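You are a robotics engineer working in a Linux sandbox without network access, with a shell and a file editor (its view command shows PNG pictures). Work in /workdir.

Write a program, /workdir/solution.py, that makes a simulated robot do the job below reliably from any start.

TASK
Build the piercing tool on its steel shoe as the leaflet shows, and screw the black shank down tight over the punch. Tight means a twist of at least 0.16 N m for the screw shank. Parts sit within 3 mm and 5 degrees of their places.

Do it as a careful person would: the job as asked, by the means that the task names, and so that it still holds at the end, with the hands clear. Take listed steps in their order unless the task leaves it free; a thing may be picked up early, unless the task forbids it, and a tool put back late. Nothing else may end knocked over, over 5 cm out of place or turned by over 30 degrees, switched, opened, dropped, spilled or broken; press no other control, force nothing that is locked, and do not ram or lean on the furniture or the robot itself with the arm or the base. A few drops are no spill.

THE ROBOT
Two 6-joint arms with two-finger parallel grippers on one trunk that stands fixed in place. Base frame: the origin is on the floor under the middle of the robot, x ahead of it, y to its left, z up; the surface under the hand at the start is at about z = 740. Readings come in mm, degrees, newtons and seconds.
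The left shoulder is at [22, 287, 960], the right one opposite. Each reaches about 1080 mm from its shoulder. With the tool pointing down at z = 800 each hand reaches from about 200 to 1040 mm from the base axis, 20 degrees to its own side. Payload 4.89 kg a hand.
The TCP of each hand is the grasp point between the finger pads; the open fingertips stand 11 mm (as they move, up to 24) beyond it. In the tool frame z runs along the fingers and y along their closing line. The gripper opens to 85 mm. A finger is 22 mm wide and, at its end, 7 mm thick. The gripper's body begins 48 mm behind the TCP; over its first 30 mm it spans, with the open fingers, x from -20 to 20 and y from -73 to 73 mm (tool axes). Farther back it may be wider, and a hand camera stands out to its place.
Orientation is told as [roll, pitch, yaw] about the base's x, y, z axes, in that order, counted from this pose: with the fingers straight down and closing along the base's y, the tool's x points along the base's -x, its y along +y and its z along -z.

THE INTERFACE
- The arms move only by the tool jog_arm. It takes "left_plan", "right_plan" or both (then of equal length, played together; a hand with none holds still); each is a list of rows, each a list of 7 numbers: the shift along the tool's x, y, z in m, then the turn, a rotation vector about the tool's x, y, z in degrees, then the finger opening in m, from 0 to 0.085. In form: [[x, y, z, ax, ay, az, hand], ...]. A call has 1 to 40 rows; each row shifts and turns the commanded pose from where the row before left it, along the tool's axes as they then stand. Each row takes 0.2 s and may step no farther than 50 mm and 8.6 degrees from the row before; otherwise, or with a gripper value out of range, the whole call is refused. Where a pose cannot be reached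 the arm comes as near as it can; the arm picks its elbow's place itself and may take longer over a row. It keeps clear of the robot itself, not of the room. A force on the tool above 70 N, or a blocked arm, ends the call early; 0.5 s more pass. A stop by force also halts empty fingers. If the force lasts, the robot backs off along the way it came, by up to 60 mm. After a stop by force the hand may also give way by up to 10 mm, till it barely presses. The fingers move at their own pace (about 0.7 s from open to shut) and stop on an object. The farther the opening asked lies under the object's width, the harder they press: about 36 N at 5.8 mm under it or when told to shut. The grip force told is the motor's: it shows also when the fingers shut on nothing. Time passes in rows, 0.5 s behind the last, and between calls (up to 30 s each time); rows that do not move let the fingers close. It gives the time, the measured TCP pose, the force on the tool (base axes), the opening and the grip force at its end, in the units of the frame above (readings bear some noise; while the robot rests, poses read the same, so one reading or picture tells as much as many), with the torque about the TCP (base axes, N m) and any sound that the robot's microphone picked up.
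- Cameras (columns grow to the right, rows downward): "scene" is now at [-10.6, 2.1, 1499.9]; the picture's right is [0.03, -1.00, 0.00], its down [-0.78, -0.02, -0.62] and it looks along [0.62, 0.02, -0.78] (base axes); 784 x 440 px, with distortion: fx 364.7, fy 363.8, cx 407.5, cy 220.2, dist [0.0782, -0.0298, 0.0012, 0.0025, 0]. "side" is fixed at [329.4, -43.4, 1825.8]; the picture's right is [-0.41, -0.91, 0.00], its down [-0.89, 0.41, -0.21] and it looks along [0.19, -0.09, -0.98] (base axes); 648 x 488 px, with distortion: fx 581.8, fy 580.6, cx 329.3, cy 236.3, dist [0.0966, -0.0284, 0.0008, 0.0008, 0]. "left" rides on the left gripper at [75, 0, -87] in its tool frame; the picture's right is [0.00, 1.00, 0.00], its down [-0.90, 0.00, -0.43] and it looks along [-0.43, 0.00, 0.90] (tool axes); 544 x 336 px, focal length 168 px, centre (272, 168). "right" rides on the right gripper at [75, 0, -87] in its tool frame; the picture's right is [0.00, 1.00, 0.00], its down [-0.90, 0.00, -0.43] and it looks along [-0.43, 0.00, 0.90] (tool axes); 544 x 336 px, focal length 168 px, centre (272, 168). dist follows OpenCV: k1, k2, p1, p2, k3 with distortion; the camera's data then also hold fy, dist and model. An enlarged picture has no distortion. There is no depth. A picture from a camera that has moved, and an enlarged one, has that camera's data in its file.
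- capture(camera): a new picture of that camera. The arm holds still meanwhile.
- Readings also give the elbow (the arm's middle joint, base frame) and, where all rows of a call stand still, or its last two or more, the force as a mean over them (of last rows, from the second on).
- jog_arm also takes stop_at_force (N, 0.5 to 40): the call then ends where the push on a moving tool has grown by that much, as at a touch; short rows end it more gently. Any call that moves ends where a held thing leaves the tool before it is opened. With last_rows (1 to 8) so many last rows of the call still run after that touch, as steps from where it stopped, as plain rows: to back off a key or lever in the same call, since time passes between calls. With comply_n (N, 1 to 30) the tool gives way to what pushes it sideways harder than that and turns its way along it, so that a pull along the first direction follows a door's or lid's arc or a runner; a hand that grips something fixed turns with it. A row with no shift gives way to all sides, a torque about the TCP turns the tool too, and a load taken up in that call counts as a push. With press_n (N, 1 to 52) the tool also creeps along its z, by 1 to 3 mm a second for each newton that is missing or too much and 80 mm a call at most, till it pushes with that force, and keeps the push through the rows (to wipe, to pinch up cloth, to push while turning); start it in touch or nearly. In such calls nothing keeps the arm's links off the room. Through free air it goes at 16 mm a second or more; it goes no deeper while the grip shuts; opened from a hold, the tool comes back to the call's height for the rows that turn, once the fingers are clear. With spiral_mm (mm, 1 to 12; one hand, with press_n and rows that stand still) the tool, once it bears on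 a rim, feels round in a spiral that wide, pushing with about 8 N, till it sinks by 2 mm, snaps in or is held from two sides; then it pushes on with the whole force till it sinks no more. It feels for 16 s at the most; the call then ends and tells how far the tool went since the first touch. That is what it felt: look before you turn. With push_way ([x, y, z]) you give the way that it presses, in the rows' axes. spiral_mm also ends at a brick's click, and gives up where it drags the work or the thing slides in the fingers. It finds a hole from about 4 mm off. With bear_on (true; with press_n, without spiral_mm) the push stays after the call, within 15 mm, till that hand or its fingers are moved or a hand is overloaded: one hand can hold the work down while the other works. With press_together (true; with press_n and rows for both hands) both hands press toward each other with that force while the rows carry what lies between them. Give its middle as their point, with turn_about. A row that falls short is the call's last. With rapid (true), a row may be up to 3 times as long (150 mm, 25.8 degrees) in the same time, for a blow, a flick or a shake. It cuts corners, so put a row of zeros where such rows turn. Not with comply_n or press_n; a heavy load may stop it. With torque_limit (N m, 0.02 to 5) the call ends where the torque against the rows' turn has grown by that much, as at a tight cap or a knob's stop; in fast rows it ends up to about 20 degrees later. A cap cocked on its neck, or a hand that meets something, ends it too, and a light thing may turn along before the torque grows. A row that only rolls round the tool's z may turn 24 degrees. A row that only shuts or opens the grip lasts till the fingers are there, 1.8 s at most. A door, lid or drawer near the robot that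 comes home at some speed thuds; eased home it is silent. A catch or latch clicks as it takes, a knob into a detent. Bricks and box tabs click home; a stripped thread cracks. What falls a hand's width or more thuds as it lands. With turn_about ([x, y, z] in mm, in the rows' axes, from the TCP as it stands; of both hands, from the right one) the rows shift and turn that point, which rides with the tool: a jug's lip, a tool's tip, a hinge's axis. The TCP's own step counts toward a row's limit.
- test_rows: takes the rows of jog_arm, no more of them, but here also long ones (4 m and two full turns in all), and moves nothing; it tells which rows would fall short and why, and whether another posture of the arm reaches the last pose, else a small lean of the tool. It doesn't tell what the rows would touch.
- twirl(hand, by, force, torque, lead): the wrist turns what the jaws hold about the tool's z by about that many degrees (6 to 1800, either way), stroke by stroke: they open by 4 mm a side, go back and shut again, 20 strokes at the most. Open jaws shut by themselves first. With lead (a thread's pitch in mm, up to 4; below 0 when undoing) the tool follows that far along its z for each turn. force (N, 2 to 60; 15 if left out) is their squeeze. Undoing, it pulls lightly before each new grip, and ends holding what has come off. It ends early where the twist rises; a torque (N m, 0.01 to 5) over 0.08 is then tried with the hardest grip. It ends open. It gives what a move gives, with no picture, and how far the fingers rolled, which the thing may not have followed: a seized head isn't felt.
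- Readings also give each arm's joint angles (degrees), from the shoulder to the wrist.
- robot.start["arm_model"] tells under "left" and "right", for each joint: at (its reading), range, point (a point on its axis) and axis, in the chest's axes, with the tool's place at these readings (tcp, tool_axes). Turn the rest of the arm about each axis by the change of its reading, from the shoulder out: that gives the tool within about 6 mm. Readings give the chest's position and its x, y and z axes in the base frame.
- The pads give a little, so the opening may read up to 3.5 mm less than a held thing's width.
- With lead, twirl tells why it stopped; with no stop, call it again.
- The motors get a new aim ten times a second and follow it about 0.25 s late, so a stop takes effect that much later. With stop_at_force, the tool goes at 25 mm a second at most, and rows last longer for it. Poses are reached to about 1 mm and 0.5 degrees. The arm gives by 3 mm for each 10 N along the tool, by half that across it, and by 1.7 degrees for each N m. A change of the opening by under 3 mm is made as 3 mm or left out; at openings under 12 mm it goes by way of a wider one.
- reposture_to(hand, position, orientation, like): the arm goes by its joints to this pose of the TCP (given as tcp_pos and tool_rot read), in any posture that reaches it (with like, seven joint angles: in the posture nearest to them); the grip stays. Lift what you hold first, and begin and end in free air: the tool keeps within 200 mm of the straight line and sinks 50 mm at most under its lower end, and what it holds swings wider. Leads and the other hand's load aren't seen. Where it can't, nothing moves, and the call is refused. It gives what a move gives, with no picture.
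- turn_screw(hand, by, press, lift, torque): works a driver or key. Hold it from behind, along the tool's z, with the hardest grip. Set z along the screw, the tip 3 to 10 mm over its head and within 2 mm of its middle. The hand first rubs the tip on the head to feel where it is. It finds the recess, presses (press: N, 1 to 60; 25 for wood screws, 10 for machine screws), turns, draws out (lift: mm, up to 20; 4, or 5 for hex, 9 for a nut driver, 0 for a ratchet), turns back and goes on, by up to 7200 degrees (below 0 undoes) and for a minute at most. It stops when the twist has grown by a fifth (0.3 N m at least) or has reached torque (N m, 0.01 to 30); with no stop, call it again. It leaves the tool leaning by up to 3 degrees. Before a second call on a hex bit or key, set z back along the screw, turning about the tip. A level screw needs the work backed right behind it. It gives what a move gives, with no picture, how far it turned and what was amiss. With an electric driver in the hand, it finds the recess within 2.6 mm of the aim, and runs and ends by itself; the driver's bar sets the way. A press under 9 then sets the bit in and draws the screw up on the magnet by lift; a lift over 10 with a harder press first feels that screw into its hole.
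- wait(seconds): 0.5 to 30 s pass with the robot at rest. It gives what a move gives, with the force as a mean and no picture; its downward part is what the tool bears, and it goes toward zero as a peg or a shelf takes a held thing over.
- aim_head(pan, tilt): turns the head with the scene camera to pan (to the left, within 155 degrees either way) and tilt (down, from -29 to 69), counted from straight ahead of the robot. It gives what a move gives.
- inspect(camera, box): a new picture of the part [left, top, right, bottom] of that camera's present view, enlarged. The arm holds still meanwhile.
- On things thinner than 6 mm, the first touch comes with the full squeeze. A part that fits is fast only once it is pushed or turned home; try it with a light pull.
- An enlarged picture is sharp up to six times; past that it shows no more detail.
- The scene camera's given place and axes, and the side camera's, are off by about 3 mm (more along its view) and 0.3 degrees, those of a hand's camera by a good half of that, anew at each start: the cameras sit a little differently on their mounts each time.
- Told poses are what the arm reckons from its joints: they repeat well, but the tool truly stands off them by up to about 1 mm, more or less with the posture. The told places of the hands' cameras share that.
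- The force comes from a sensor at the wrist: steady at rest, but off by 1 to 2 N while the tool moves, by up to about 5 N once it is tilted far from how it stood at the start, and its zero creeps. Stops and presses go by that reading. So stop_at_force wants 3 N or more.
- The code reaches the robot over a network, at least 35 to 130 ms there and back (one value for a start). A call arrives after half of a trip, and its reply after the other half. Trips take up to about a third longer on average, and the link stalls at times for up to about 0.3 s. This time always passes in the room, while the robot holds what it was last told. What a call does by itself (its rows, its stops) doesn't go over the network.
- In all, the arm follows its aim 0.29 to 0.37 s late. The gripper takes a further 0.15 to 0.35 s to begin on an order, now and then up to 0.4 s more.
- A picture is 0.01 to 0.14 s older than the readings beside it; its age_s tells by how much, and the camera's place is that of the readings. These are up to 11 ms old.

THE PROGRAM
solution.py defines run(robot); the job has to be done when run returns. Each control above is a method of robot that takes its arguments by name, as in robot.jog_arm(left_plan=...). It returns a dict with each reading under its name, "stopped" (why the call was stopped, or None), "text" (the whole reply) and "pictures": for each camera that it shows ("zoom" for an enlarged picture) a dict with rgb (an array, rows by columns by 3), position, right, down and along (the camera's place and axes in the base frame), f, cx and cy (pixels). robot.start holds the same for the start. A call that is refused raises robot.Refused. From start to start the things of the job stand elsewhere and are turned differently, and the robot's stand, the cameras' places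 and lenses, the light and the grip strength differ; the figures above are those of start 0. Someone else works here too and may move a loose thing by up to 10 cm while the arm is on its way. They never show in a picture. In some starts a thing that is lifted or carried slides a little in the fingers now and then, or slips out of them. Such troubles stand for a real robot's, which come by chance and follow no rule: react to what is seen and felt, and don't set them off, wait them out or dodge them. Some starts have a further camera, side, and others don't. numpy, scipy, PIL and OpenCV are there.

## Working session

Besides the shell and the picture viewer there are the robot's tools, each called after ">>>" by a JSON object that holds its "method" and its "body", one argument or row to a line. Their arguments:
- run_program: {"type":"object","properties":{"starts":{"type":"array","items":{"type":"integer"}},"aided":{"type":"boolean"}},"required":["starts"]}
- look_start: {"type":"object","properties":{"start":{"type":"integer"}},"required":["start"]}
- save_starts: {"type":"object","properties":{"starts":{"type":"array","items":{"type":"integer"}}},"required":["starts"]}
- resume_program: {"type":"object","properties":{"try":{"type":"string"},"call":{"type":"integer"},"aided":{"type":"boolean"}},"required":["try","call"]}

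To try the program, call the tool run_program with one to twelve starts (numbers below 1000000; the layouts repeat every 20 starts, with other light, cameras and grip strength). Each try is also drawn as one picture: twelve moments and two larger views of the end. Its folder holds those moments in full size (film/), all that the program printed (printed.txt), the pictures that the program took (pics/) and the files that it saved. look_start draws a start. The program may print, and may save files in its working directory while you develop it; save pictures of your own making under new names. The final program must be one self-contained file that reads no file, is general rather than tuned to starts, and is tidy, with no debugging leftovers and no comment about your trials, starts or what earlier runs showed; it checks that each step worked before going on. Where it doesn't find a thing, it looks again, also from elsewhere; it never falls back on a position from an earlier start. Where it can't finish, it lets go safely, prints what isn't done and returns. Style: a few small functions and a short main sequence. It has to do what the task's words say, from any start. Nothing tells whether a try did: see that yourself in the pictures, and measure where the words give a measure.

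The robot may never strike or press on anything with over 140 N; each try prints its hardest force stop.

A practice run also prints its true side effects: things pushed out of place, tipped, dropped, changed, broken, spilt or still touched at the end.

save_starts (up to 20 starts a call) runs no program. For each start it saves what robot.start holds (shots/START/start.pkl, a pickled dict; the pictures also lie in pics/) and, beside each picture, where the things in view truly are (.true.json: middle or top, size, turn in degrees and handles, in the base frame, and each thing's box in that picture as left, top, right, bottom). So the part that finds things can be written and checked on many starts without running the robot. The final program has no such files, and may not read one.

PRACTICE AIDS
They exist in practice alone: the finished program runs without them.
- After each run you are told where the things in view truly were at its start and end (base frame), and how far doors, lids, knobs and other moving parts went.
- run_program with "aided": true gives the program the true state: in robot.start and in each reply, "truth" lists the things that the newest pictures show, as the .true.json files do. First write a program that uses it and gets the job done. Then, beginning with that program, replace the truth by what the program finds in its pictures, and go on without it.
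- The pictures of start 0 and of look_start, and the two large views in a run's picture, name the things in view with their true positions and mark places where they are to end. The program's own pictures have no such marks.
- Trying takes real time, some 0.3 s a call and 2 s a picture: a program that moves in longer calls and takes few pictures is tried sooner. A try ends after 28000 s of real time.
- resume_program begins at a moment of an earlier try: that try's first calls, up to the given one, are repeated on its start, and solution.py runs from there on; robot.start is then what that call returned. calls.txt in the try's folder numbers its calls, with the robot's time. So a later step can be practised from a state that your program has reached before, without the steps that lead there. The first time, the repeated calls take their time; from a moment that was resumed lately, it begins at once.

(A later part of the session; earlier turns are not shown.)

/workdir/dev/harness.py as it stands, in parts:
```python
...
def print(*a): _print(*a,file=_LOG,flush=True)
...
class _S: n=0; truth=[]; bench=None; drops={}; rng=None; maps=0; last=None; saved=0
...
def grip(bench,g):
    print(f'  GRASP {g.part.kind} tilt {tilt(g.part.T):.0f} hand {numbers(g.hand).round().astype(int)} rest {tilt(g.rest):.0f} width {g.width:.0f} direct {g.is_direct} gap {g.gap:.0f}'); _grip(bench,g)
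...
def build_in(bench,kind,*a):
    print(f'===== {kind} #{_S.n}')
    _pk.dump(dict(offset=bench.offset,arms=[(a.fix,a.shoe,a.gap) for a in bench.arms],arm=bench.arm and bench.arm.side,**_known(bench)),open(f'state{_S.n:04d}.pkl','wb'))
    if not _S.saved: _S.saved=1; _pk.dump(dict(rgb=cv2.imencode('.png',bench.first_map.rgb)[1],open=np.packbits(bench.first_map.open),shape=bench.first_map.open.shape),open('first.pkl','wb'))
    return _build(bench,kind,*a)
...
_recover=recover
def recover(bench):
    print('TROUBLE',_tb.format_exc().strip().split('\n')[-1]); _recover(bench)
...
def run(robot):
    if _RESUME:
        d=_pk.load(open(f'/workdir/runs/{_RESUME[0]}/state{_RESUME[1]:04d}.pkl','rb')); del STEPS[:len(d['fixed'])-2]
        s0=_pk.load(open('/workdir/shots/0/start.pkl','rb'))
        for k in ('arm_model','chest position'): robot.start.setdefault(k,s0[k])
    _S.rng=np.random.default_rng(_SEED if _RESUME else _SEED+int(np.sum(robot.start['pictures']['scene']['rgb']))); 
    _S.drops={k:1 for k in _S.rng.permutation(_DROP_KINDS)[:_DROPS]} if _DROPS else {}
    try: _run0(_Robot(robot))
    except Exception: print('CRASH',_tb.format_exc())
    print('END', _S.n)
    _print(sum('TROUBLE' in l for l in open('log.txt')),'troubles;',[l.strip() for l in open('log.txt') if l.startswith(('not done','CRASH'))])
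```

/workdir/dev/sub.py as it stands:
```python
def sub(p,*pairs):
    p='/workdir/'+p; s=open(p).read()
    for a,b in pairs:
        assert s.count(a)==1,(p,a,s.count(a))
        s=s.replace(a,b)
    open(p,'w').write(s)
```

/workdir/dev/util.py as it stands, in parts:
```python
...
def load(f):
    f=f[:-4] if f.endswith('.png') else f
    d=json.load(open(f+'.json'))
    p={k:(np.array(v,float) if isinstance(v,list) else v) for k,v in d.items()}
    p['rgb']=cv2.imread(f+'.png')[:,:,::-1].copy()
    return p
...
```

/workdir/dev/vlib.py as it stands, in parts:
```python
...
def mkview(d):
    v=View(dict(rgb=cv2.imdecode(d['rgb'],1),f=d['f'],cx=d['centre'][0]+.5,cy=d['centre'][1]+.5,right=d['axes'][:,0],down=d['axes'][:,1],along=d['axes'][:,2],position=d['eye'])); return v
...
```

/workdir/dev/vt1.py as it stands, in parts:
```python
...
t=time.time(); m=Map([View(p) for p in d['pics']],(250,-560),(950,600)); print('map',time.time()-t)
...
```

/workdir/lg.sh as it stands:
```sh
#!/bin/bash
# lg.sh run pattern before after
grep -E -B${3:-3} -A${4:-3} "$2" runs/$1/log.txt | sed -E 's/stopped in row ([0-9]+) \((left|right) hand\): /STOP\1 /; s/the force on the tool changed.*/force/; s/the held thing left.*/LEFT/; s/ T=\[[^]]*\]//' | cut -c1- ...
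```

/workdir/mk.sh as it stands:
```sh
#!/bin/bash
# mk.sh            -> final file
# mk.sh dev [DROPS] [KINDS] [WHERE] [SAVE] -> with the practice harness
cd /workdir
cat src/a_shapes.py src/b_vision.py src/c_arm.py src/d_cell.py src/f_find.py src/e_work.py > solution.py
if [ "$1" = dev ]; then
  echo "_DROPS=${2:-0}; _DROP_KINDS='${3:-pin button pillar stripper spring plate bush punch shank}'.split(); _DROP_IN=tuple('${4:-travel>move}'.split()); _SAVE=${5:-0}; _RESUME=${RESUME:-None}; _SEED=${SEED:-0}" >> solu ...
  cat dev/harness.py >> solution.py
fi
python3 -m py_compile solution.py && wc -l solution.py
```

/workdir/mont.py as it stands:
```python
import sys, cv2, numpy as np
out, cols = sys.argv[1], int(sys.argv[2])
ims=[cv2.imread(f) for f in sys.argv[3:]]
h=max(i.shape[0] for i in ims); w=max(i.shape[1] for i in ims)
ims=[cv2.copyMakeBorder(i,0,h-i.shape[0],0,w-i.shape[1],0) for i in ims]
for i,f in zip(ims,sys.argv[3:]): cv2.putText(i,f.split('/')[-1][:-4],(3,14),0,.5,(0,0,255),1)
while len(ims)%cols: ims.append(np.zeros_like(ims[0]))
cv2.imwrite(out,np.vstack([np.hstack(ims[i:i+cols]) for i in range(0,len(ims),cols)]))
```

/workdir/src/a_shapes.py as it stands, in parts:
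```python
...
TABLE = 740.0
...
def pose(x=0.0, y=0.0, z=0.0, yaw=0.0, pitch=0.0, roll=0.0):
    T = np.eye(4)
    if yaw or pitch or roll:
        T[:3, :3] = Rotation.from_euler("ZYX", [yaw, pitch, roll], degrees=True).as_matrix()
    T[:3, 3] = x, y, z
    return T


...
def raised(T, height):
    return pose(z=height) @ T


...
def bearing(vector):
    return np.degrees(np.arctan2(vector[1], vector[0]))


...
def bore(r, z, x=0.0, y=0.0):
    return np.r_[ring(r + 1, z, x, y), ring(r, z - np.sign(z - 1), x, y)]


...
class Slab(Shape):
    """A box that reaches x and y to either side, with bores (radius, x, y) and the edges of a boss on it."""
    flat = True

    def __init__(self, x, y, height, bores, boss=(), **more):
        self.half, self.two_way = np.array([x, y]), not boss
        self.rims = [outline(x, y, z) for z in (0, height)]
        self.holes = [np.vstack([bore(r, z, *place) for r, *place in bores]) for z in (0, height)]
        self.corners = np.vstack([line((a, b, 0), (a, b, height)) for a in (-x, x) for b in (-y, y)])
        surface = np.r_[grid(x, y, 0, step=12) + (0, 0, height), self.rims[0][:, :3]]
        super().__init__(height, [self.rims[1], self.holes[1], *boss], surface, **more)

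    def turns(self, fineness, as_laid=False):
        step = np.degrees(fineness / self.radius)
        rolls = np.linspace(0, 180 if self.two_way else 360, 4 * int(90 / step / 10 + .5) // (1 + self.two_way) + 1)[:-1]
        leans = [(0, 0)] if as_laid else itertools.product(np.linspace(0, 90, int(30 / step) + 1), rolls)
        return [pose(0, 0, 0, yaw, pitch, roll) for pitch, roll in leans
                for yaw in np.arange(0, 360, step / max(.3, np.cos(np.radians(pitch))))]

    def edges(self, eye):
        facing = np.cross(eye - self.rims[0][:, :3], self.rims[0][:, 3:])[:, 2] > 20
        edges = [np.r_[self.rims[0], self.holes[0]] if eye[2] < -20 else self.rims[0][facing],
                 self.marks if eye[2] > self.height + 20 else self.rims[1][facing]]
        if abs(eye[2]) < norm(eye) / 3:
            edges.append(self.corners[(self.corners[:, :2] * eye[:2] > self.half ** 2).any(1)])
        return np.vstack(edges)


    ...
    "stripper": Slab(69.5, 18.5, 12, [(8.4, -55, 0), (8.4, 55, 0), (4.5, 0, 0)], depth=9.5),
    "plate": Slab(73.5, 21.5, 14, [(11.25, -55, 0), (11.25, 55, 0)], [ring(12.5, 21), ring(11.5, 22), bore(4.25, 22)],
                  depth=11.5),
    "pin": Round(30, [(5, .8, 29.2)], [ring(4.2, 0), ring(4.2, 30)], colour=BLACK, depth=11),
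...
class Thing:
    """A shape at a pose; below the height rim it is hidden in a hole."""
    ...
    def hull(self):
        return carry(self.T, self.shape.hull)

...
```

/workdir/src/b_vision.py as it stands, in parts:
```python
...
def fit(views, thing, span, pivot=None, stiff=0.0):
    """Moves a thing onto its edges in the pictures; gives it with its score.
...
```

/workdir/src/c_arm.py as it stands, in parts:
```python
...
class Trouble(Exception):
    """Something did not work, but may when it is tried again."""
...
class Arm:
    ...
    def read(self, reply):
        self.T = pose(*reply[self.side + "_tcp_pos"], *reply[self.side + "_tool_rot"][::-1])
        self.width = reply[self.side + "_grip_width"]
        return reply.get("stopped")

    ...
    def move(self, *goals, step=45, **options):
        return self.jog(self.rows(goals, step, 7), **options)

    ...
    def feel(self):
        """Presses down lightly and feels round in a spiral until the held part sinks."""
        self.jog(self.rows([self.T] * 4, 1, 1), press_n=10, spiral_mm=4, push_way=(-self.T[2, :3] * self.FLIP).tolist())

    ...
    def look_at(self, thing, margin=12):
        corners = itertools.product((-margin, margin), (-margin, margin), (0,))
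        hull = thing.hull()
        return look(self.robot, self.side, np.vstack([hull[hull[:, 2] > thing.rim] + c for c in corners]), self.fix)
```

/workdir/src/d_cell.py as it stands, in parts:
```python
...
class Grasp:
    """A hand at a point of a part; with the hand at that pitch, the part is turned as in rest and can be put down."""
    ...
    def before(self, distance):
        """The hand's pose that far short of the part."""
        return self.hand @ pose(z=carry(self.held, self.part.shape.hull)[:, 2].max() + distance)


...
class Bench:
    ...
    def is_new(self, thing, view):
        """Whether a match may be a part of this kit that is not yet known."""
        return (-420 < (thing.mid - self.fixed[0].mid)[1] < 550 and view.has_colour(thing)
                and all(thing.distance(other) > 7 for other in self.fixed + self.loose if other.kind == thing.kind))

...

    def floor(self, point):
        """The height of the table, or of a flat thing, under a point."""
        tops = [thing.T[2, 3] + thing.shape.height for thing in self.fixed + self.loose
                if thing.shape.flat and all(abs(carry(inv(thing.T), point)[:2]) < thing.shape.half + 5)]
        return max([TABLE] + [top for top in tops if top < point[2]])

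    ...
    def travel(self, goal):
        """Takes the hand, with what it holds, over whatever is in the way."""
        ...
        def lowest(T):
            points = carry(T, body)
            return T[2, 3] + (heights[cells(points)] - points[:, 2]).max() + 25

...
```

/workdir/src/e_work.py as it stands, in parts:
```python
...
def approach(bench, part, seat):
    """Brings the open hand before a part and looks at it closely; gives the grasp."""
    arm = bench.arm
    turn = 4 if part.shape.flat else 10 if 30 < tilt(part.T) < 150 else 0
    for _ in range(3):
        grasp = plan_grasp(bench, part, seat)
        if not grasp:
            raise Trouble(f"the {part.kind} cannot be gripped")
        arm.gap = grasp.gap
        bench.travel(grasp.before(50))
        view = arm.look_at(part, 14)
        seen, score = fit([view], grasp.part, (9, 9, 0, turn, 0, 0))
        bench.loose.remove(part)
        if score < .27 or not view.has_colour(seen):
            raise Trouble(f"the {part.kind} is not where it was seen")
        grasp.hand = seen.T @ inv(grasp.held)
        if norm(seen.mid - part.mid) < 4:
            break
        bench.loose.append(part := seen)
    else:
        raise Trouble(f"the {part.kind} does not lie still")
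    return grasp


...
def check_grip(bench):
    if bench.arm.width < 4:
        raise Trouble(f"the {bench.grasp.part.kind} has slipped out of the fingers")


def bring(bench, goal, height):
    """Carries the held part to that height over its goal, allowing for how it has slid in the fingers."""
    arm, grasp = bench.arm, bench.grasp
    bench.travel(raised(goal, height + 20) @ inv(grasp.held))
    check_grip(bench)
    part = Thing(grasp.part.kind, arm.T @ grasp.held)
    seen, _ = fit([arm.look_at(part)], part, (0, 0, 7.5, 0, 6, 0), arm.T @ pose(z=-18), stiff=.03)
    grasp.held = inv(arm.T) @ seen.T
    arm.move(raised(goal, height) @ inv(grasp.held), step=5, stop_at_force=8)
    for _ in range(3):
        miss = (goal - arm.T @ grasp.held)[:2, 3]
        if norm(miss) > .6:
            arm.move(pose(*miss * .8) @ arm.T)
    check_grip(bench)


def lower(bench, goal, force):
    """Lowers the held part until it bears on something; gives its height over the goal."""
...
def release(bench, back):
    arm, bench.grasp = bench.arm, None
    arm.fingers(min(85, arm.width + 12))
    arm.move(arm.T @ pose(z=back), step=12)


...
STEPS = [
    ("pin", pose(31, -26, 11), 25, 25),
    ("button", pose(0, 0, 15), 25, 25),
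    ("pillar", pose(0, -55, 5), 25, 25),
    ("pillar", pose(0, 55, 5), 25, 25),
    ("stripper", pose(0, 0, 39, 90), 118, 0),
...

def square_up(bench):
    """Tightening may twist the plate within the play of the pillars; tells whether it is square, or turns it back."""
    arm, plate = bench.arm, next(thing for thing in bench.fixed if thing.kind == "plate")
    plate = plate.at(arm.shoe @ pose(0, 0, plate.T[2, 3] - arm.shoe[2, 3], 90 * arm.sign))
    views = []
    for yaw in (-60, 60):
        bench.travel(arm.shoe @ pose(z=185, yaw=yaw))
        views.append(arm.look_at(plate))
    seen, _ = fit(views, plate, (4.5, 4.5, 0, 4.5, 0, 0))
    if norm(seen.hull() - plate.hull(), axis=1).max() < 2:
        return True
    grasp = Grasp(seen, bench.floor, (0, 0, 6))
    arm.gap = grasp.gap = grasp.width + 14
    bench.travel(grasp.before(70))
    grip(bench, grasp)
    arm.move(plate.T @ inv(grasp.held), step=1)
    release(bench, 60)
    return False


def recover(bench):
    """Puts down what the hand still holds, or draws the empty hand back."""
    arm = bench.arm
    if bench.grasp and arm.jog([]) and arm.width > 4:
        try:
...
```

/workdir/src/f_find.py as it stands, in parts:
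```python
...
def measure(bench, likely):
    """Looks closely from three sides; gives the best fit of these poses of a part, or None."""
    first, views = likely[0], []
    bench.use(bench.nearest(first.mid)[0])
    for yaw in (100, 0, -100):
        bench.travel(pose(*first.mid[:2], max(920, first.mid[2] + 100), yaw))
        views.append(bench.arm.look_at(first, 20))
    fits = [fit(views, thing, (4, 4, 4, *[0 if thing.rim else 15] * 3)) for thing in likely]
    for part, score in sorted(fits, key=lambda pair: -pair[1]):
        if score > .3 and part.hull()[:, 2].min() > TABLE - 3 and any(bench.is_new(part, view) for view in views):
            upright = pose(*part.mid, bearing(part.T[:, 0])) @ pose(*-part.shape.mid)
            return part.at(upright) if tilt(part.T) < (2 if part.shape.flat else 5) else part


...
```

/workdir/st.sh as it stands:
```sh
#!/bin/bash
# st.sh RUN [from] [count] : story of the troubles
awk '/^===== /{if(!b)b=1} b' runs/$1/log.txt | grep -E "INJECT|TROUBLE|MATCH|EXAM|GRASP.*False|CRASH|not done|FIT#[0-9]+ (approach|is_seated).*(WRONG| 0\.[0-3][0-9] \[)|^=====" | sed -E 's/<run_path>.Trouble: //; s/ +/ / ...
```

```bash
cd /workdir; ./st.sh 016_start26 1 60; grep -E "square_up" runs/016_start26/log.txt | cut -c1-170
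```

```text
===== pin #41
INJECT drop pin row 1/14
TROUBLE the arm was stopped on its way
===== pin #58
 MATCH pin 0.72 [713 265 775] 0 | 0.62 [736 273 758] 23 | -0.04 [690 240 758] 90 err=[0.3 1.8 0. ] tilt=0 (3 s)
 EXAM#86 pin YES 0.81 [713 265 776] tilt 0 err=[ 0.4 1.8 -1.4] tilt=0 0.81@0 0.52@17 0.02@90 0.74@3 -0.01@91 0.01@53 0.11@77 0.01@74 0.02@77
===== button #111
INJECT drop button row 7/9
TROUBLE the arm was stopped on its way
===== button #127
 MATCH button 0.54 [699 79 758] 23 | 0.47 [718 90 758] 90 | 0.24 [681 78 776] 0 err=[-15.5 -0.7 15. ] tilt=26 WRONG (3 s)
 EXAM#155 button YES 0.87 [684 77 775] tilt 27 err=[ 0.4 1.2 -1.7] tilt=26 0.42@15 0.87@27 0.62@16 0.86@26 0.35@22 0.39@21 0.70@31 0.47@5
===== pillar #177
INJECT drop pillar row 15/20
TROUBLE the arm was stopped on its way
===== pillar #193
 MATCH pillar 0.40 [777 103 758] 7 | 0.38 [762 101 758] 7 | 0.36 [801 106 758] 28 err=[-79.6 -8.6 63. ] tilt=0 WRONG (28 s)
 EXAM#221 pillar YES 0.34 [697 92 821] tilt 0 err=[ 0.5 1.8 -0.3] tilt=0 0.34@0 0.34@0 0.25@2 0.02@58 0.18@9 0.04@8 0.03@86 0.15@10
===== spring #291
 FIT#298 approach spring 0.00 [788.4 67.9 740. ] tilt 0 yaw -1.7 moved=[8.1 1.9 0. ] err=[52.6 14.1 0. ] tilt=0 WRONG
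TROUBLE the spring is not where it was seen
===== spring #299
 MATCH spring 0.54 [849 83 758] 18 | 0.48 [833 82 758] 36 | 0.24 [816 80 756] 0 err=[ 1.3 2.1 -2. ] tilt=0 (5 s)
 EXAM#327 spring YES 0.82 [850 83 758] tilt 0 err=[ 0.5 1.9 -2.1] tilt=0 0.82@0 0.82@0 0.53@22 0.63@16 0.69@7 0.66@6 0.67@7 0.54@10
===== plate #370
INJECT drop plate row 19/26
TROUBLE the arm was stopped on its way
===== plate #388
 MATCH plate 0.88 [594 5 758] 180 | 0.88 [603 5 747] 0 | 0.60 [604 6 758] 90 err=[ 9.2 0.8 -11. ] tilt=0 WRONG (48 s)
 EXAM#416 plate YES 0.94 [602 6 748] tilt 0 err=[ 0.7 0.5 -1.4] tilt=0 0.94@179 0.90@0 0.53@151 0.73@177 0.94@179 0.87@179 0.49@29 0.66@174
 GRASP plate tilt 0 hand [611 -33 766 -78 0 0] rest 0 width 43 direct False gap 50
===== bush #454
TROUBLE the bush does not go in
===== shank #555
 GRASP shank tilt 102 hand [682 -99 769 25 -40 0] rest 0 width 36 direct False gap 50
   #595 l t=1040 square_up>travel>move p=[684.5, 74.0, 925.7] r=[0.4, 0.1, -60.5] F=[-1.2, -1.0, -0.5] w=66.4 
   #598 l t=1045 square_up>travel>move p=[684.3, 74.0, 924.4] r=[0.3, 0.3, 59.5] F=[-1.2, -1.1, -0.6] w=66.4 
  FIT#600 square_up plate 0.26 [684.6  71.6 823. ] tilt 0 yaw 90.7 moved=[-0.  -2.3  0. ] err=[0.4 3.4 0. ] tilt=0
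   #601 l t=1048 square_up>travel>move p=[684.6, 71.4, 915.6] r=[-0.1, 0.1, 90.9] F=[-1.1, -0.9, -0.4] w=57.2 
   #602 l t=1049 square_up>grip>grip>move p=[684.6, 71.3, 872.9] r=[-0.1, 0.1, 90.8] F=[-1.3, -0.9, 0.0] w=57.2 
   #603 l t=1051 square_up>grip>grip>move p=[685.0, 72.4, 851.1] r=[-0.1, 0.1, 90.8] F=[-1.3, -0.8, -0.4] w=57.2 
   #604 l t=1053 square_up>grip>grip>fingers p=[685.0, 72.4, 851.2] r=[-0.2, 0.1, 90.5] F=[-1.4, -0.8, -0.4] w=44.0 
   #605 l t=1054 square_up>move p=[685.0, 73.5, 851.3] r=[0.0, 0.1, 89.6] F=[-1.3, -3.6, -0.9] w=44.0 
   #606 l t=1056 square_up>release>fingers p=[684.8, 74.8, 851.3] r=[0.0, 0.1, 89.6] F=[-1.2, -1.2, -0.6] w=55.5 
   #607 l t=1058 square_up>release>move p=[684.5, 74.6, 911.1] r=[0.0, 0.1, 89.6] F=[-1.5, -0.9, -1.4] w=55.5 
   #608 l t=1064 square_up>travel>move p=[684.5, 74.5, 925.1] r=[-0.3, 0.6, -60.3] F=[-1.4, -0.7, -0.2] w=55.5 
   #611 l t=1069 square_up>travel>move p=[684.6, 74.5, 925.4] r=[-0.1, 0.0, 59.4] F=[-1.3, -0.9, -0.4] w=55.5 
  FIT#613 square_up plate 0.24 [684.7  73.6 823. ] tilt 0 yaw 89.4 moved=[ 0.1 -0.3  0. ] err=[0.3 3.4 0. ] tilt=0
```

```bash
cd /workdir; ./lg.sh 016_start26 "TROUBLE.*does not go in" 26 3 | cut -c1-150; grep is_seated runs/016_start26/log.txt | cut -c1-140; d=runs/016_start26; python3 mont.py /tmp/m.png 3 $d/fit0600* $d/exam0221_1.jpg $d/exam0416_1.jpg $d/fit04[56]*bring* $d/fit04[34]*seated*
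```

```text
   #451 l t=745 release>fingers p=[685.0, 73.9, 847.8] r=[0.2, 0.2, 89.8] F=[-1.5, -0.6, 0.4] w=56.8 
   #452 l t=746 release>move p=[685.1, 73.8, 877.3] r=[0.2, 0.2, 89.8] F=[-1.2, -0.7, -0.8] w=56.8 
  FIT#454 is_seated plate 0.68 [685.6  73.7 823. ] tilt 0 yaw 89.6 moved=[ 0.9 -0.2  0. ] err=[ 0.4  1.3 -0. ] tilt=0
===== bush #454
   #459 l t=751 pick>approach>travel>move p=[776.3, -44.7, 813.2] r=[0.1, 0.0, -3.0] F=[-1.1, -0.8, 0.0] w=43.6 
  FIT#461 approach bush 0.74 [775.3 -44.9 740. ] tilt 0 yaw -3.0 moved=[-0.3 -0.4  0. ] err=[ 0.7  1.9 -0.5] tilt=0
  GRASP bush tilt 0 hand [775 -45 778  -3   0   0] rest 0 width 30 direct True gap 44
   #462 l t=752 pick>grip>grip>move p=[775.1, -44.4, 790.4] r=[0.1, 0.0, -2.9] F=[-0.9, -0.9, -0.2] w=43.6 
   #463 l t=754 pick>grip>grip>move p=[775.2, -45.1, 778.4] r=[-0.4, -0.1, -2.9] F=[-1.1, -0.9, 0.0] w=43.6 
   #464 l t=756 pick>grip>grip>fingers p=[775.2, -45.1, 778.5] r=[-0.4, -0.1, -2.9] F=[-0.7, -1.3, 0.4] w=30.0 
   #465 l t=758 pick>move p=[774.9, -45.2, 807.6] r=[-0.4, -0.1, -2.9] F=[-0.8, -0.7, -1.3] w=30.0 
   #467 l t=761 insert>bring>travel>move p=[684.1, 18.7, 921.8] r=[0.2, -0.1, -0.4] F=[-0.7, -1.2, -0.6] w=30.0 
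  FIT#469 bring bush 0.28 [684.2  18.8 883.5] tilt 0 yaw -0.4 moved=[-0.  -0.   0.2] err=[0.8 0.2 0. ] tilt=0
   #470 l t=763 insert>bring>move p=[684.5, 18.5, 901.4] r=[0.2, -0.2, -0.4] F=[-1.3, -1.0, -0.4] w=30.0 
   #471 l t=765 insert>lower>move p=[685.1, 18.5, 896.5] r=[0.2, -0.1, -0.4] F=[-1.0, -1.1, 1.2] w=30.0 STOP7 (left hand): force by as much as was ask
   #472 l t=766 insert>lower>move p=[685.5, 18.5, 896.2] r=[0.2, -0.1, -0.4] F=[-1.1, -1.2, 0.6] w=30.0 STOP4 (left hand): force by as much as was ask
   #473 l t=776 insert>feel p=[683.4, 22.0, 874.7] r=[-0.2, -0.5, -0.3] F=[-1.3, 0.4, 1.4] w=30.0 STOP5 (left hand): it sank and bears again, or is he
   #474 l t=777 insert>lower>move p=[683.5, 21.7, 874.8] r=[-0.2, -0.5, -0.3] F=[-1.1, -0.3, 1.7] w=30.0 STOP4 (left hand): force by as much as was as
   #475 l t=779 insert>lower>move p=[683.7, 21.2, 874.4] r=[-0.2, -0.5, -0.3] F=[-1.2, -0.5, 1.3] w=30.0 STOP5 (left hand): force by as much as was as
   #476 l t=796 insert>feel p=[686.5, 19.6, 872.5] r=[-0.2, -0.5, 0.2] F=[-3.7, -2.5, 8.1] w=30.0 
   #477 l t=797 insert>lower>move p=[686.6, 19.9, 872.1] r=[-0.2, -0.5, 0.2] F=[-2.0, -2.2, 1.4] w=30.0 STOP4 (left hand): force by as much as was ask
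   #478 l t=799 insert>lower>move p=[686.9, 20.3, 872.3] r=[-0.2, -0.5, 0.2] F=[-1.8, -1.6, 0.9] w=30.0 STOP4 (left hand): force by as much as was ask
   #479 l t=816 insert>feel p=[685.6, 17.6, 870.7] r=[-0.2, -0.9, 0.1] F=[1.0, -3.0, 4.9] w=30.0 
   #480 l t=818 insert>lower>move p=[685.3, 17.9, 870.4] r=[-0.2, -1.1, 0.1] F=[-0.5, -0.7, 2.0] w=30.0 STOP5 (left hand): force by as much as was ask
   #481 l t=820 insert>move p=[684.9, 18.1, 906.0] r=[-0.2, -0.6, 0.1] F=[-0.8, -0.8, -1.4] w=30.0 
the bush does not go in
TROUBLE <run_path>.Trouble: the bush does not go in
   #482 l t=820 recover>recover p=[684.9, 18.1, 905.9] r=[-0.2, -0.6, 0.1] F=[-1.1, -0.8, -1.4] w=30.0 
   #484 l t=825 cover>recover>set_down>bring>travel>move p=[499.9, 89.5, 806.8] r=[0.4, 0.0, 90.0] F=[-0.5, -1.1, -0.9] w=30.0 
  FIT#486 bring bush 0.48 [499.6  89.4 768.8] tilt 1 yaw 90.0 moved=[ 0.  -0.   0.4] err=[ 0.3 -0.5  2.7] tilt=2
  FIT#111 is_seated pin 0.75 [715.6  47.4 751.1] tilt 0 yaw -0.4 moved=[ 0.2 -0.3  0.1] err=[ 0.4  1.6 -0.1] tilt=0
  FIT#177 is_seated button 0.83 [684.4  73.5 755.6] tilt 0 yaw -0.4 moved=[-0.2 -0.4  0.6] err=[ 0.6  1.5 -0.6] tilt=0
  FIT#244 is_seated pillar 0.63 [684.4  18.5 745. ] tilt 0 yaw -0.4 moved=[ 0.2 -0.4  0. ] err=[ 0.6  1.5 -0.5] tilt=0
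  FIT#266 is_seated pillar 0.61 [684.6 128.5 744.8] tilt 0 yaw -0.4 moved=[-0.4 -0.4 -0.2] err=[ 0.4  1.5 -0.3] tilt=0
  FIT#291 is_seated stripper 0.50 [685.2  73.6 779.3] tilt 0 yaw 89.6 moved=[ 0.6 -0.3  0.3] err=[ 0.8  1.4 -0.3] tilt=0
  FIT#349 is_seated spring 0.51 [684.7  18.9 790.8] tilt 0 yaw -0.4 moved=[ 0.4  0.  -0.2] err=[0.3 1.1 0.2] tilt=0
  FIT#370 is_seated spring 0.44 [685.  128.1 791. ] tilt 0 yaw -0.4 moved=[ 0.  -0.8 -0. ] err=[0.  0.9 0. ] tilt=0
  FIT#454 is_seated plate 0.68 [685.6  73.7 823. ] tilt 0 yaw 89.6 moved=[ 0.9 -0.2  0. ] err=[ 0.4  1.3 -0. ] tilt=0
  FIT#513 is_seated bush 0.64 [684.5  17.7 824.1] tilt 0 yaw -0.4 moved=[ 0.3 -1.3  0.1] err=[ 0.5  1.3 -0.6] tilt=0
  FIT#534 is_seated bush 0.57 [685.5 128.2 824.2] tilt 0 yaw -0.4 moved=[ 0.5 -0.7  0.2] err=[ 0.5  1.8 -0.7] tilt=0
  FIT#555 is_seated punch 0.81 [684.8  73.1 783.1] tilt 0 yaw -0.4 moved=[ 0.2 -0.9  0.1] err=[ 0.2  0.9 -0.1] tilt=0
  FIT#594 is_seated shank 0.74 [684.8  74.2 837.8] tilt 0 yaw 44.6 moved=[0.2 0.2 0.8] err=[ 0.2  0.8 -0.8] tilt=0[ WARN:0@0.029] global loadsave.cpp:275 findDecoder imread_('runs/016_start26/fit04[34]*seated*'): can't open/read file: check file path/integrity
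Traceback (most recent call last):
  File "/workdir/mont.py", line 4, in <module>
    h=max(i.shape[0] for i in ims); w=max(i.shape[1] for i in ims)
  File "/workdir/mont.py", line 4, in <genexpr>
    h=max(i.shape[0] for i in ims); w=max(i.shape[1] for i in ims)
          ^^^^^^^
AttributeError: 'NoneType' object has no attribute 'shape'
```

View /tmp/m.png

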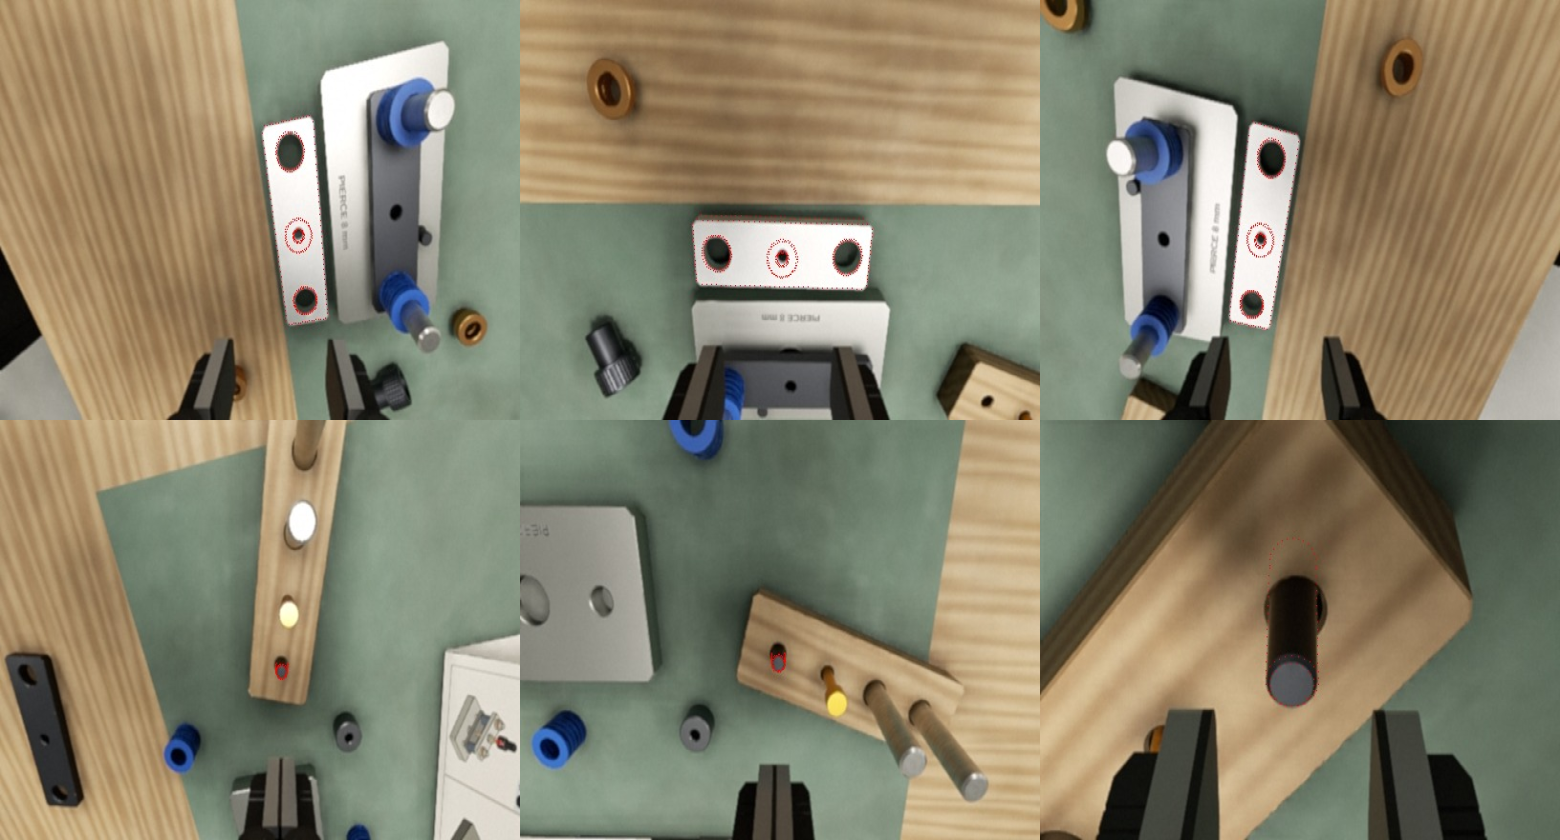

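```bash
cd /workdir; d=runs/016_start26; python3 mont.py /tmp/m.png 3 $d/fit0600*.jpg $d/exam0221_1.jpg $d/exam0416_1.jpg $d/fit0469*.jpg $d/fit0454*.jpg $d/exam0155_1.jpg
```

```text
(no output)
```

View /tmp/m.png

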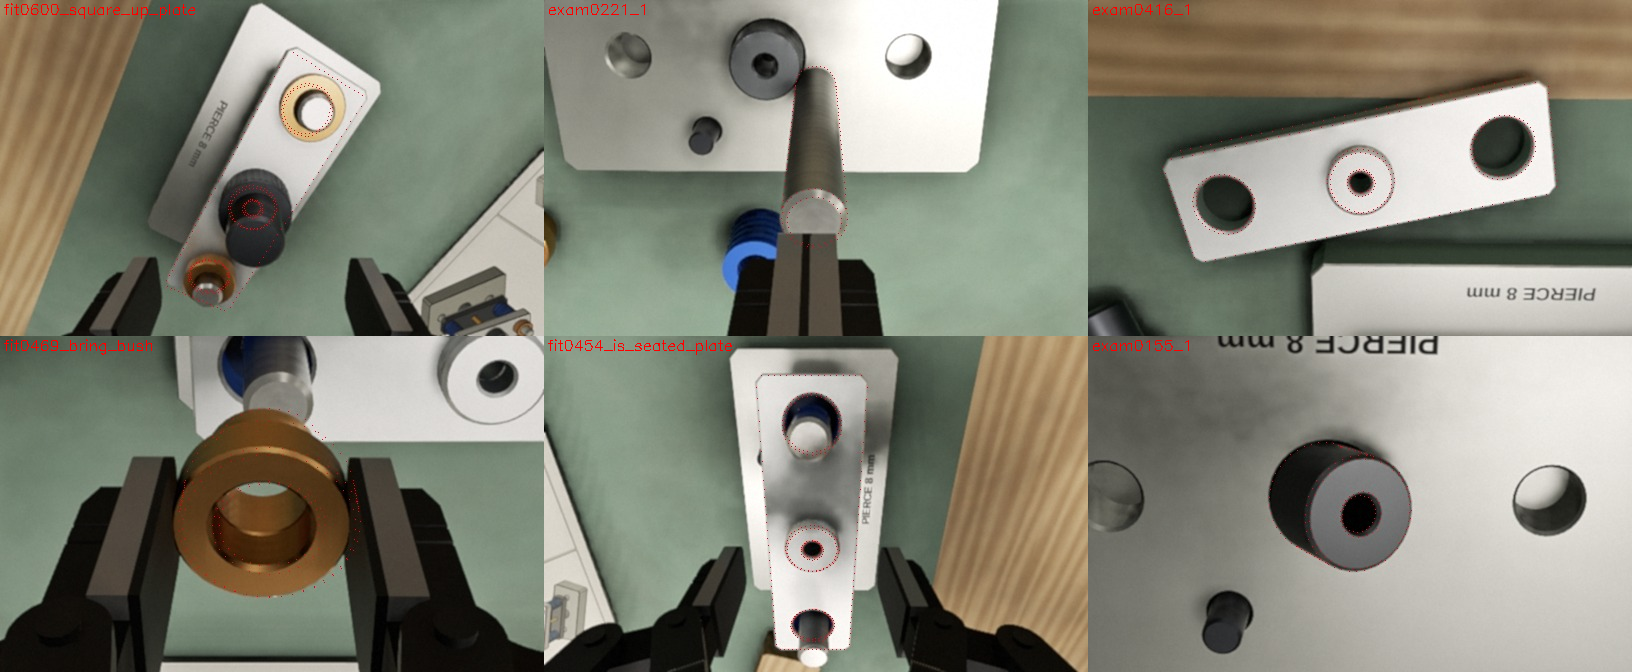

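```bash
cd /workdir; grep -h "FIT.* bring" runs/01[456]_*/log.txt | awk '{print $3,$4}' | sort | awk '{a[$1]=a[$1]" "$2} END{for(k in a)print k,a[k]}'; cat > /tmp/t.py <<'E'
exec(open('dev/vlib.py').read())
for run in ('012_start23','013_start23','013_start25'):
  o=[]
  for f in sorted(glob.glob(f'runs/{run}/fit*.pkl')):
    d=pickle.load(open(f,'rb'))
    if d['who']!='bring': continue
    v=mkview(d); t=Thing(d['kind'],d['T0']); P=d['pivot']
    a,sa=fit([v],t,(0,0,7.5,0,6,0),P,.03); b,sb=fit([v],t,(0,3,7.5,0,6,0),P,.03)
    o.append(f"{t.kind[:3]} {sa:.2f}>{sb:.2f} y{((b.mid-t.mid)@P[:3,1]):.1f}")
  print(run,' | '.join(o))
E
python3 /tmp/t.py
```

```text
shank  0.33 0.52 0.61 0.69
pillar  0.27 0.31 0.38 0.41 0.42 0.45 0.46 0.47 0.48 0.48 0.54 0.58 0.61
punch  0.40 0.65
plate  0.63 0.76 0.77
bush  0.27 0.28 0.35 0.48 0.63 0.75 0.78 0.80
pin  0.24 0.24 0.28 0.28 0.53 0.59
stripper  0.67 0.67 0.68 0.74
spring  0.26 0.27 0.29 0.30 0.32 0.37 0.54 0.61
button  0.17 0.24 0.26 0.27 0.37 0.72 0.76
012_start23 pin 0.54>0.63 y-0.3 | but 0.79>0.80 y-0.1 | pil 0.66>0.66 y0.1 | pil 0.56>0.59 y0.2 | str 0.83>0.85 y0.5 | str 0.83>0.85 y0.3 | str 0.82>0.85 y0.3 | str 0.84>0.86 y0.3 | str 0.84>0.86 y0.3 | str 0.82>0.85 y0.4 | str 0.86>0.87 y0.1 | str 0.84>0.85 y0.1 | str 0.83>0.84 y0.2 | str 0.80>0.85 y0.6
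013_start23 pin 0.34>0.22 y2.2 | but 0.64>0.82 y0.4 | pil 0.65>0.47 y0.2 | pil 0.51>0.57 y0.5 | str 0.76>0.76 y0.3 | spr 0.61>0.66 y0.3 | spr 0.67>0.67 y-0.0 | pla 0.74>0.78 y-0.9 | bus 0.34>0.76 y-0.9 | bus 0.33>0.73 y-0.9 | pun 0.68>0.66 y-0.1
013_start25 pin 0.65>0.64 y-0.1 | but 0.37>0.71 y-0.8 | pil 0.62>0.61 y0.2 | pil 0.30>0.58 y1.0 | str 0.73>0.73 y-0.1 | spr 0.38>0.67 y-0.8 | spr 0.45>0.72 y0.6 | pla 0.75>0.75 y0.0 | bus 0.21>0.66 y-1.2 | bus 0.42>0.69 y-0.7 | pun 0.65>0.64 y-0.2 | sha 0.42>0.49 y-0.5 | sha 0.56>0.58 y-0.4 | sha 0.28>0.58 y-0.9
```

```bash
cd /workdir; cat > /tmp/e.py <<'E'
exec(open('dev/sub.py').read())
sub('src/a_shapes.py',
('''with bores (radius, x, y) and the edges of a boss on it."""''','''with bores (radius, x, y), and more edges above and below."""'''),
('bores, boss=(), **more):','bores, above=(), below=(), **more):'),
('np.array([x, y]), not boss','np.array([x, y]), not above'),
('''        self.holes = [np.vstack([bore(r, z, *place) for r, *place in bores]) for z in (0, height)]
''','''        holes = [[bore(r, z, *place) for r, *place in bores] for z in (0, height)]
        self.underside = np.vstack([self.rims[0], *holes[0], *below])
'''),
('[self.rims[1], self.holes[1], *boss]','[self.rims[1], *holes[1], *above]'),
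('np.r_[self.rims[0], self.holes[0]] if','self.underside if'),
('''bore(4.25, 22)],
                  depth=11.5),''','''bore(4.25, 22)],
                  [bore(4.25, 0)], depth=11.5),'''))
sub('src/f_find.py',
('max(920, first.mid[2] + 100)','max(920, first.hull()[:, 2].max() + 75)'),
('''        if score > .3 and part.hull()[:, 2].min() > TABLE - 3 and any(bench.is_new(part, view) for view in views):
''','''        lowest = min(part.hull(), key=lambda point: point[2])
        is_sunk = lowest[2] < bench.floor((*lowest[:2], part.mid[2]), -8) - 4 and part.shape.flat
        if score > .3 and not is_sunk and any(bench.is_new(part, view) for view in views):
'''))
sub('src/d_cell.py',('def floor(self, point):','def floor(self, point, margin=5):'),('thing.shape.half + 5','thing.shape.half + margin'))
sub('src/e_work.py',
('''    seen, _ = fit([arm.look_at(part)], part, (0, 0, 7.5, 0, 6, 0), arm.T @ pose(z=-18), stiff=.03)
    grasp.held = inv(arm.T) @ seen.T
    arm.move(raised(goal, height) @ inv(grasp.held), step=5, stop_at_force=8)
    for _ in range(3):
        miss = (goal - arm.T @ grasp.held)[:2, 3]
        if norm(miss) > .6:
            arm.move(pose(*miss * .8) @ arm.T)
    check_grip(bench)
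''','''    seen, score = fit([arm.look_at(part)], part, (0, 1.5, 7.5, 0, 6, 0), arm.T @ pose(z=-18), stiff=.03)
    if score > .3:
        grasp.held = inv(arm.T) @ seen.T
    arm.move(raised(goal, height) @ inv(grasp.held), step=5, stop_at_force=8)
    centre(bench, goal)


def centre(bench, goal):
    for _ in range(3):
        miss = (goal - bench.arm.T @ bench.grasp.held)[:2, 3]
        if norm(miss) > .6:
            bench.arm.move(pose(*miss * .8) @ bench.arm.T)
    check_grip(bench)
'''),
('''    for _ in range(3):
        if lower(bench, goal, 6) < 5.5 or lower(bench, goal, 8) < 5.5:
            return
        arm.feel()
    if lower(bench, goal, 8) > 5.5:
        arm.move(raised(arm.T, (goal - arm.T @ bench.grasp.held)[2, 3] + entry + 10), step=8)
        raise Trouble(f"the {bench.grasp.part.kind} does not go in")
''','''    for attempt in range(7):
        if lower(bench, goal, 6) < 5.5 or lower(bench, goal, 8) < 5.5:
            return
        if attempt % 2:
            arm.move(raised(arm.T, 3))
            centre(bench, goal)
        elif attempt < 6:
            arm.feel()
    arm.move(raised(arm.T, (goal - arm.T @ bench.grasp.held)[2, 3] + entry + 10), step=8)
    raise Trouble(f"the {bench.grasp.part.kind} does not go in")
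'''))
s=open('src/e_work.py').read()
i=s.index('def square_up'); j=s.index('def recover')
s=s[:i]+'''def square_up(bench):
    """Tightening may twist the plate within the play of the pillars; tells whether it is square, or turns it back."""
    arm, ends = bench.arm, []
    bushes = [Thing(kind, arm.shoe @ place, TABLE + rim) for kind, place, _, rim in STEPS if kind == "bush"]
    for bush in bushes:
        bench.travel(arm.shoe @ pose(z=180))
        seen, score = fit([arm.look_at(bush)], bush, (4.5, 4.5, 0, 0, 0, 0))
        if score < .3:
            raise Trouble("a bush is not to be seen in the plate")
        ends.append(seen.mid)
    if all(norm(end - bush.mid) < 1.8 for end, bush in zip(ends, bushes)):
        return True
    square = arm.shoe @ pose(0, 0, 83, 90 * arm.sign)
    twisted = pose(*np.mean(ends, 0)[:2], square[2, 3], bearing((ends[1] - ends[0]) * arm.sign))
    grasp = Grasp(Thing("plate", twisted), bench.floor, (0, 0, 6))
    arm.gap = grasp.gap = grasp.width + 14
    bench.travel(grasp.before(70))
    grip(bench, grasp)
    arm.move(square @ inv(grasp.held), step=1)
    release(bench, 60)
    return False


'''+s[j:]
s=s.replace('''    for bush in bushes:
        bench.travel(arm.shoe @ pose(z=180))
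''','''    bench.travel(arm.shoe @ pose(z=180))
    for bush in bushes:
''')
open('src/e_work.py','w').write(s)
sub('dev/harness.py',("del STEPS[:len(d['fixed'])-2]","_S.skip=len(d['fixed'])-2"),
("    print(f'===== {kind} #{_S.n}')\n","    if getattr(_S,'skip',0): _S.skip-=1; return True\n    print(f'===== {kind} #{_S.n}')\n"))
E
python3 /tmp/e.py; ./mk.sh dev 3 "plate stripper punch shank"
```

```text
1219 solution.py
```

>>> {"method": "run_program", "body": {
  "starts": [27,43,29],
  "aided": true
}}

```text
start 27: the program ran to its end; ended at 894 s after 465 calls; force stops 0; side effects: none; picture: runs/017_start27/film.png
truly, at the start (base frame, mm): die button middle [717.0, 301.0, 752.0], turned 138.0 degrees; stop pin middle [787.0, 104.0, 775.0], turned -94.0 degrees; stripper plate middle [678.0, 132.0, 746.0], turned 82.0 degrees; guide pillar middle [796.0, 230.0, 802.0], turned -94.0 degrees; die spring middle [595.0, 131.0, 756.0], turned -86.0 degrees; guide bush middle [539.0, -2.0, 751.0], turned -40.0 degrees; guide pillar middle [793.0, 188.0, 802.0], turned -94.0 degrees; die spring middle [768.0, -35.0, 756.0], turned -169.0 degrees; guide bush middle [533.0, -140.0, 751.0], turned -41.0 degrees; punch plate middle [670.0, -349.0, 751.0], turned -20.0 degrees; piercing punch middle [790.0, 146.0, 783.0], turned -94.0 degrees; screw shank middle [772.0, -143.0, 757.0], turned -100.0 degrees; die shoe middle [635.0, -75.0, 753.0], turned -90.0 degrees; pillar block middle [792.0, 167.0, 755.0], turned -94.0 degrees; core pin middle [565.0, 639.0, 779.0], turned -90.0 degrees
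truly, at the end (base frame, mm): die button middle [635.0, -75.0, 767.0], turned 137.0 degrees; stop pin middle [666.0, -101.0, 766.0], turned -165.0 degrees; stripper plate middle [635.0, -75.0, 785.0], turned -89.0 degrees; guide pillar middle [635.0, -20.0, 801.0], turned -99.0 degrees; die spring middle [635.0, -20.0, 807.0], turned -83.0 degrees; guide bush middle [634.0, -20.0, 835.0], turned -47.0 degrees; guide pillar middle [636.0, -130.0, 802.0], turned -139.0 degrees; die spring middle [635.0, -130.0, 807.0], turned -166.0 degrees; guide bush middle [636.0, -130.0, 835.0], turned -47.0 degrees; punch plate middle [635.0, -75.0, 834.0], turned 91.0 degrees; piercing punch middle [635.0, -75.0, 820.0], turned -99.0 degrees; screw shank middle [635.0, -75.0, 861.0], turned -80.0 degrees; clamp ring middle [465.0, 705.0, 748.0], turned -70.0 degrees; scrap tray middle [580.0, -945.0, 754.0], turned -90.0 degrees; core pin middle [565.0, 639.0, 779.0], turned -90.0 degrees; new punch middle [685.0, -921.0, 790.0], turned -90.0 degrees
3 troubles; []

start 43: the program ran to its end; ended at 1552 s after 715 calls; force stops 0; side effects: none; picture: runs/017_start43/film.png
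truly, at the start (base frame, mm): die button middle [616.0, 431.0, 752.0], turned -77.0 degrees; stop pin middle [683.0, 141.0, 775.0], turned -97.0 degrees; stripper plate middle [539.0, 257.0, 746.0], turned 111.0 degrees; guide pillar middle [698.0, 266.0, 802.0], turned -97.0 degrees; die spring middle [436.0, 143.0, 756.0], turned -166.0 degrees; guide bush middle [411.0, 16.0, 751.0], turned -101.0 degrees; guide pillar middle [693.0, 224.0, 802.0], turned -97.0 degrees; die spring middle [401.0, 276.0, 756.0], turned 113.0 degrees; guide bush middle [769.0, -216.0, 751.0], turned -75.0 degrees; punch plate middle [623.0, -188.0, 751.0], turned -144.0 degrees; piercing punch middle [688.0, 183.0, 783.0], turned -97.0 degrees; screw shank middle [494.0, 132.0, 757.0], turned 159.0 degrees; die shoe middle [585.0, 75.0, 753.0], turned -90.0 degrees; pillar block middle [690.0, 204.0, 755.0], turned -97.0 degrees; barrel nut middle [625.0, -385.0, 768.0], turned -90.0 degrees; leaflet middle [900.0, 16.0, 873.0], turned -90.0 degrees
truly, at the end (base frame, mm): die button middle [585.0, 75.0, 767.0], turned -76.0 degrees; stop pin middle [616.0, 49.0, 766.0], turned -166.0 degrees; stripper plate middle [585.0, 74.0, 785.0], turned -90.0 degrees; guide pillar middle [585.0, 129.0, 802.0], turned -90.0 degrees; die spring middle [436.0, 143.0, 756.0], turned -166.0 degrees; guide bush middle [411.0, 16.0, 751.0], turned -101.0 degrees; guide pillar middle [585.0, 19.0, 802.0], turned -136.0 degrees; die spring middle [401.0, 276.0, 756.0], turned 113.0 degrees; guide bush middle [769.0, -216.0, 751.0], turned -75.0 degrees; punch plate middle [623.0, -188.0, 751.0], turned -144.0 degrees; piercing punch middle [688.0, 183.0, 783.0], turned -97.0 degrees; screw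 shank middle [494.0, 132.0, 757.0], turned 159.0 degrees; core pin middle [515.0, 789.0, 779.0], turned -90.0 degrees; clamp ring middle [415.0, 855.0, 748.0], turned -70.0 degrees; pin block middle [515.0, 810.0, 753.0], turned -90.0 degrees; scrap tray middle [530.0, -795.0, 754.0], turned -90.0 degrees
10 troubles; ['not done: spring, spring, plate, bush, bush, punch, shank']

start 29: the program ran to its end; ended at 1294 s after 716 calls; force stops 0; side effects: none; picture: runs/017_start29/film.png
truly, at the start (base frame, mm): die button middle [686.0, -2.0, 752.0], turned -165.0 degrees; stop pin middle [707.0, 120.0, 775.0], turned -68.0 degrees; stripper plate middle [432.0, 144.0, 746.0], turned -66.0 degrees; guide pillar middle [659.0, 237.0, 802.0], turned -68.0 degrees; die spring middle [574.0, 66.0, 756.0], turned 75.0 degrees; guide bush middle [464.0, -366.0, 751.0], turned 46.0 degrees; guide pillar middle [675.0, 198.0, 802.0], turned -68.0 degrees; die spring middle [468.0, -18.0, 756.0], turned 15.0 degrees; guide bush middle [672.0, -176.0, 751.0], turned 98.0 degrees; punch plate middle [605.0, -275.0, 751.0], turned 95.0 degrees; piercing punch middle [691.0, 159.0, 783.0], turned -68.0 degrees; screw shank middle [459.0, -85.0, 757.0], turned -3.0 degrees; pillar block middle [683.0, 179.0, 755.0], turned -68.0 degrees; die shoe middle [585.0, -75.0, 753.0], turned -90.0 degrees; leaflet middle [878.0, -116.0, 873.0], turned -95.0 degrees
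truly, at the end (base frame, mm): die button middle [585.0, -75.0, 767.0], turned -155.0 degrees; stop pin middle [616.0, -101.0, 766.0], turned -15.0 degrees; stripper plate middle [585.0, -75.0, 785.0], turned -89.0 degrees; guide pillar middle [585.0, -20.0, 801.0], turned -75.0 degrees; die spring middle [585.0, -19.0, 807.0], turned 120.0 degrees; guide bush middle [585.0, -20.0, 835.0], turned 47.0 degrees; guide pillar middle [586.0, -130.0, 802.0], turned -45.0 degrees; die spring middle [586.0, -130.0, 807.0], turned 27.0 degrees; guide bush middle [586.0, -130.0, 835.0], turned 82.0 degrees; punch plate middle [586.0, -74.0, 834.0], turned -89.0 degrees; piercing punch middle [585.0, -75.0, 820.0], turned 154.0 degrees; screw shank middle [586.0, -74.0, 861.0], turned 84.0 degrees; scrap tray middle [530.0, -945.0, 754.0], turned -90.0 degrees; new punch middle [635.0, -921.0, 790.0], turned -90.0 degrees; leaflet middle [714.0, 830.0, 873.0], turned -90.0 degrees; core pin middle [515.0, 639.0, 779.0], turned -90.0 degrees
6 troubles; []
```

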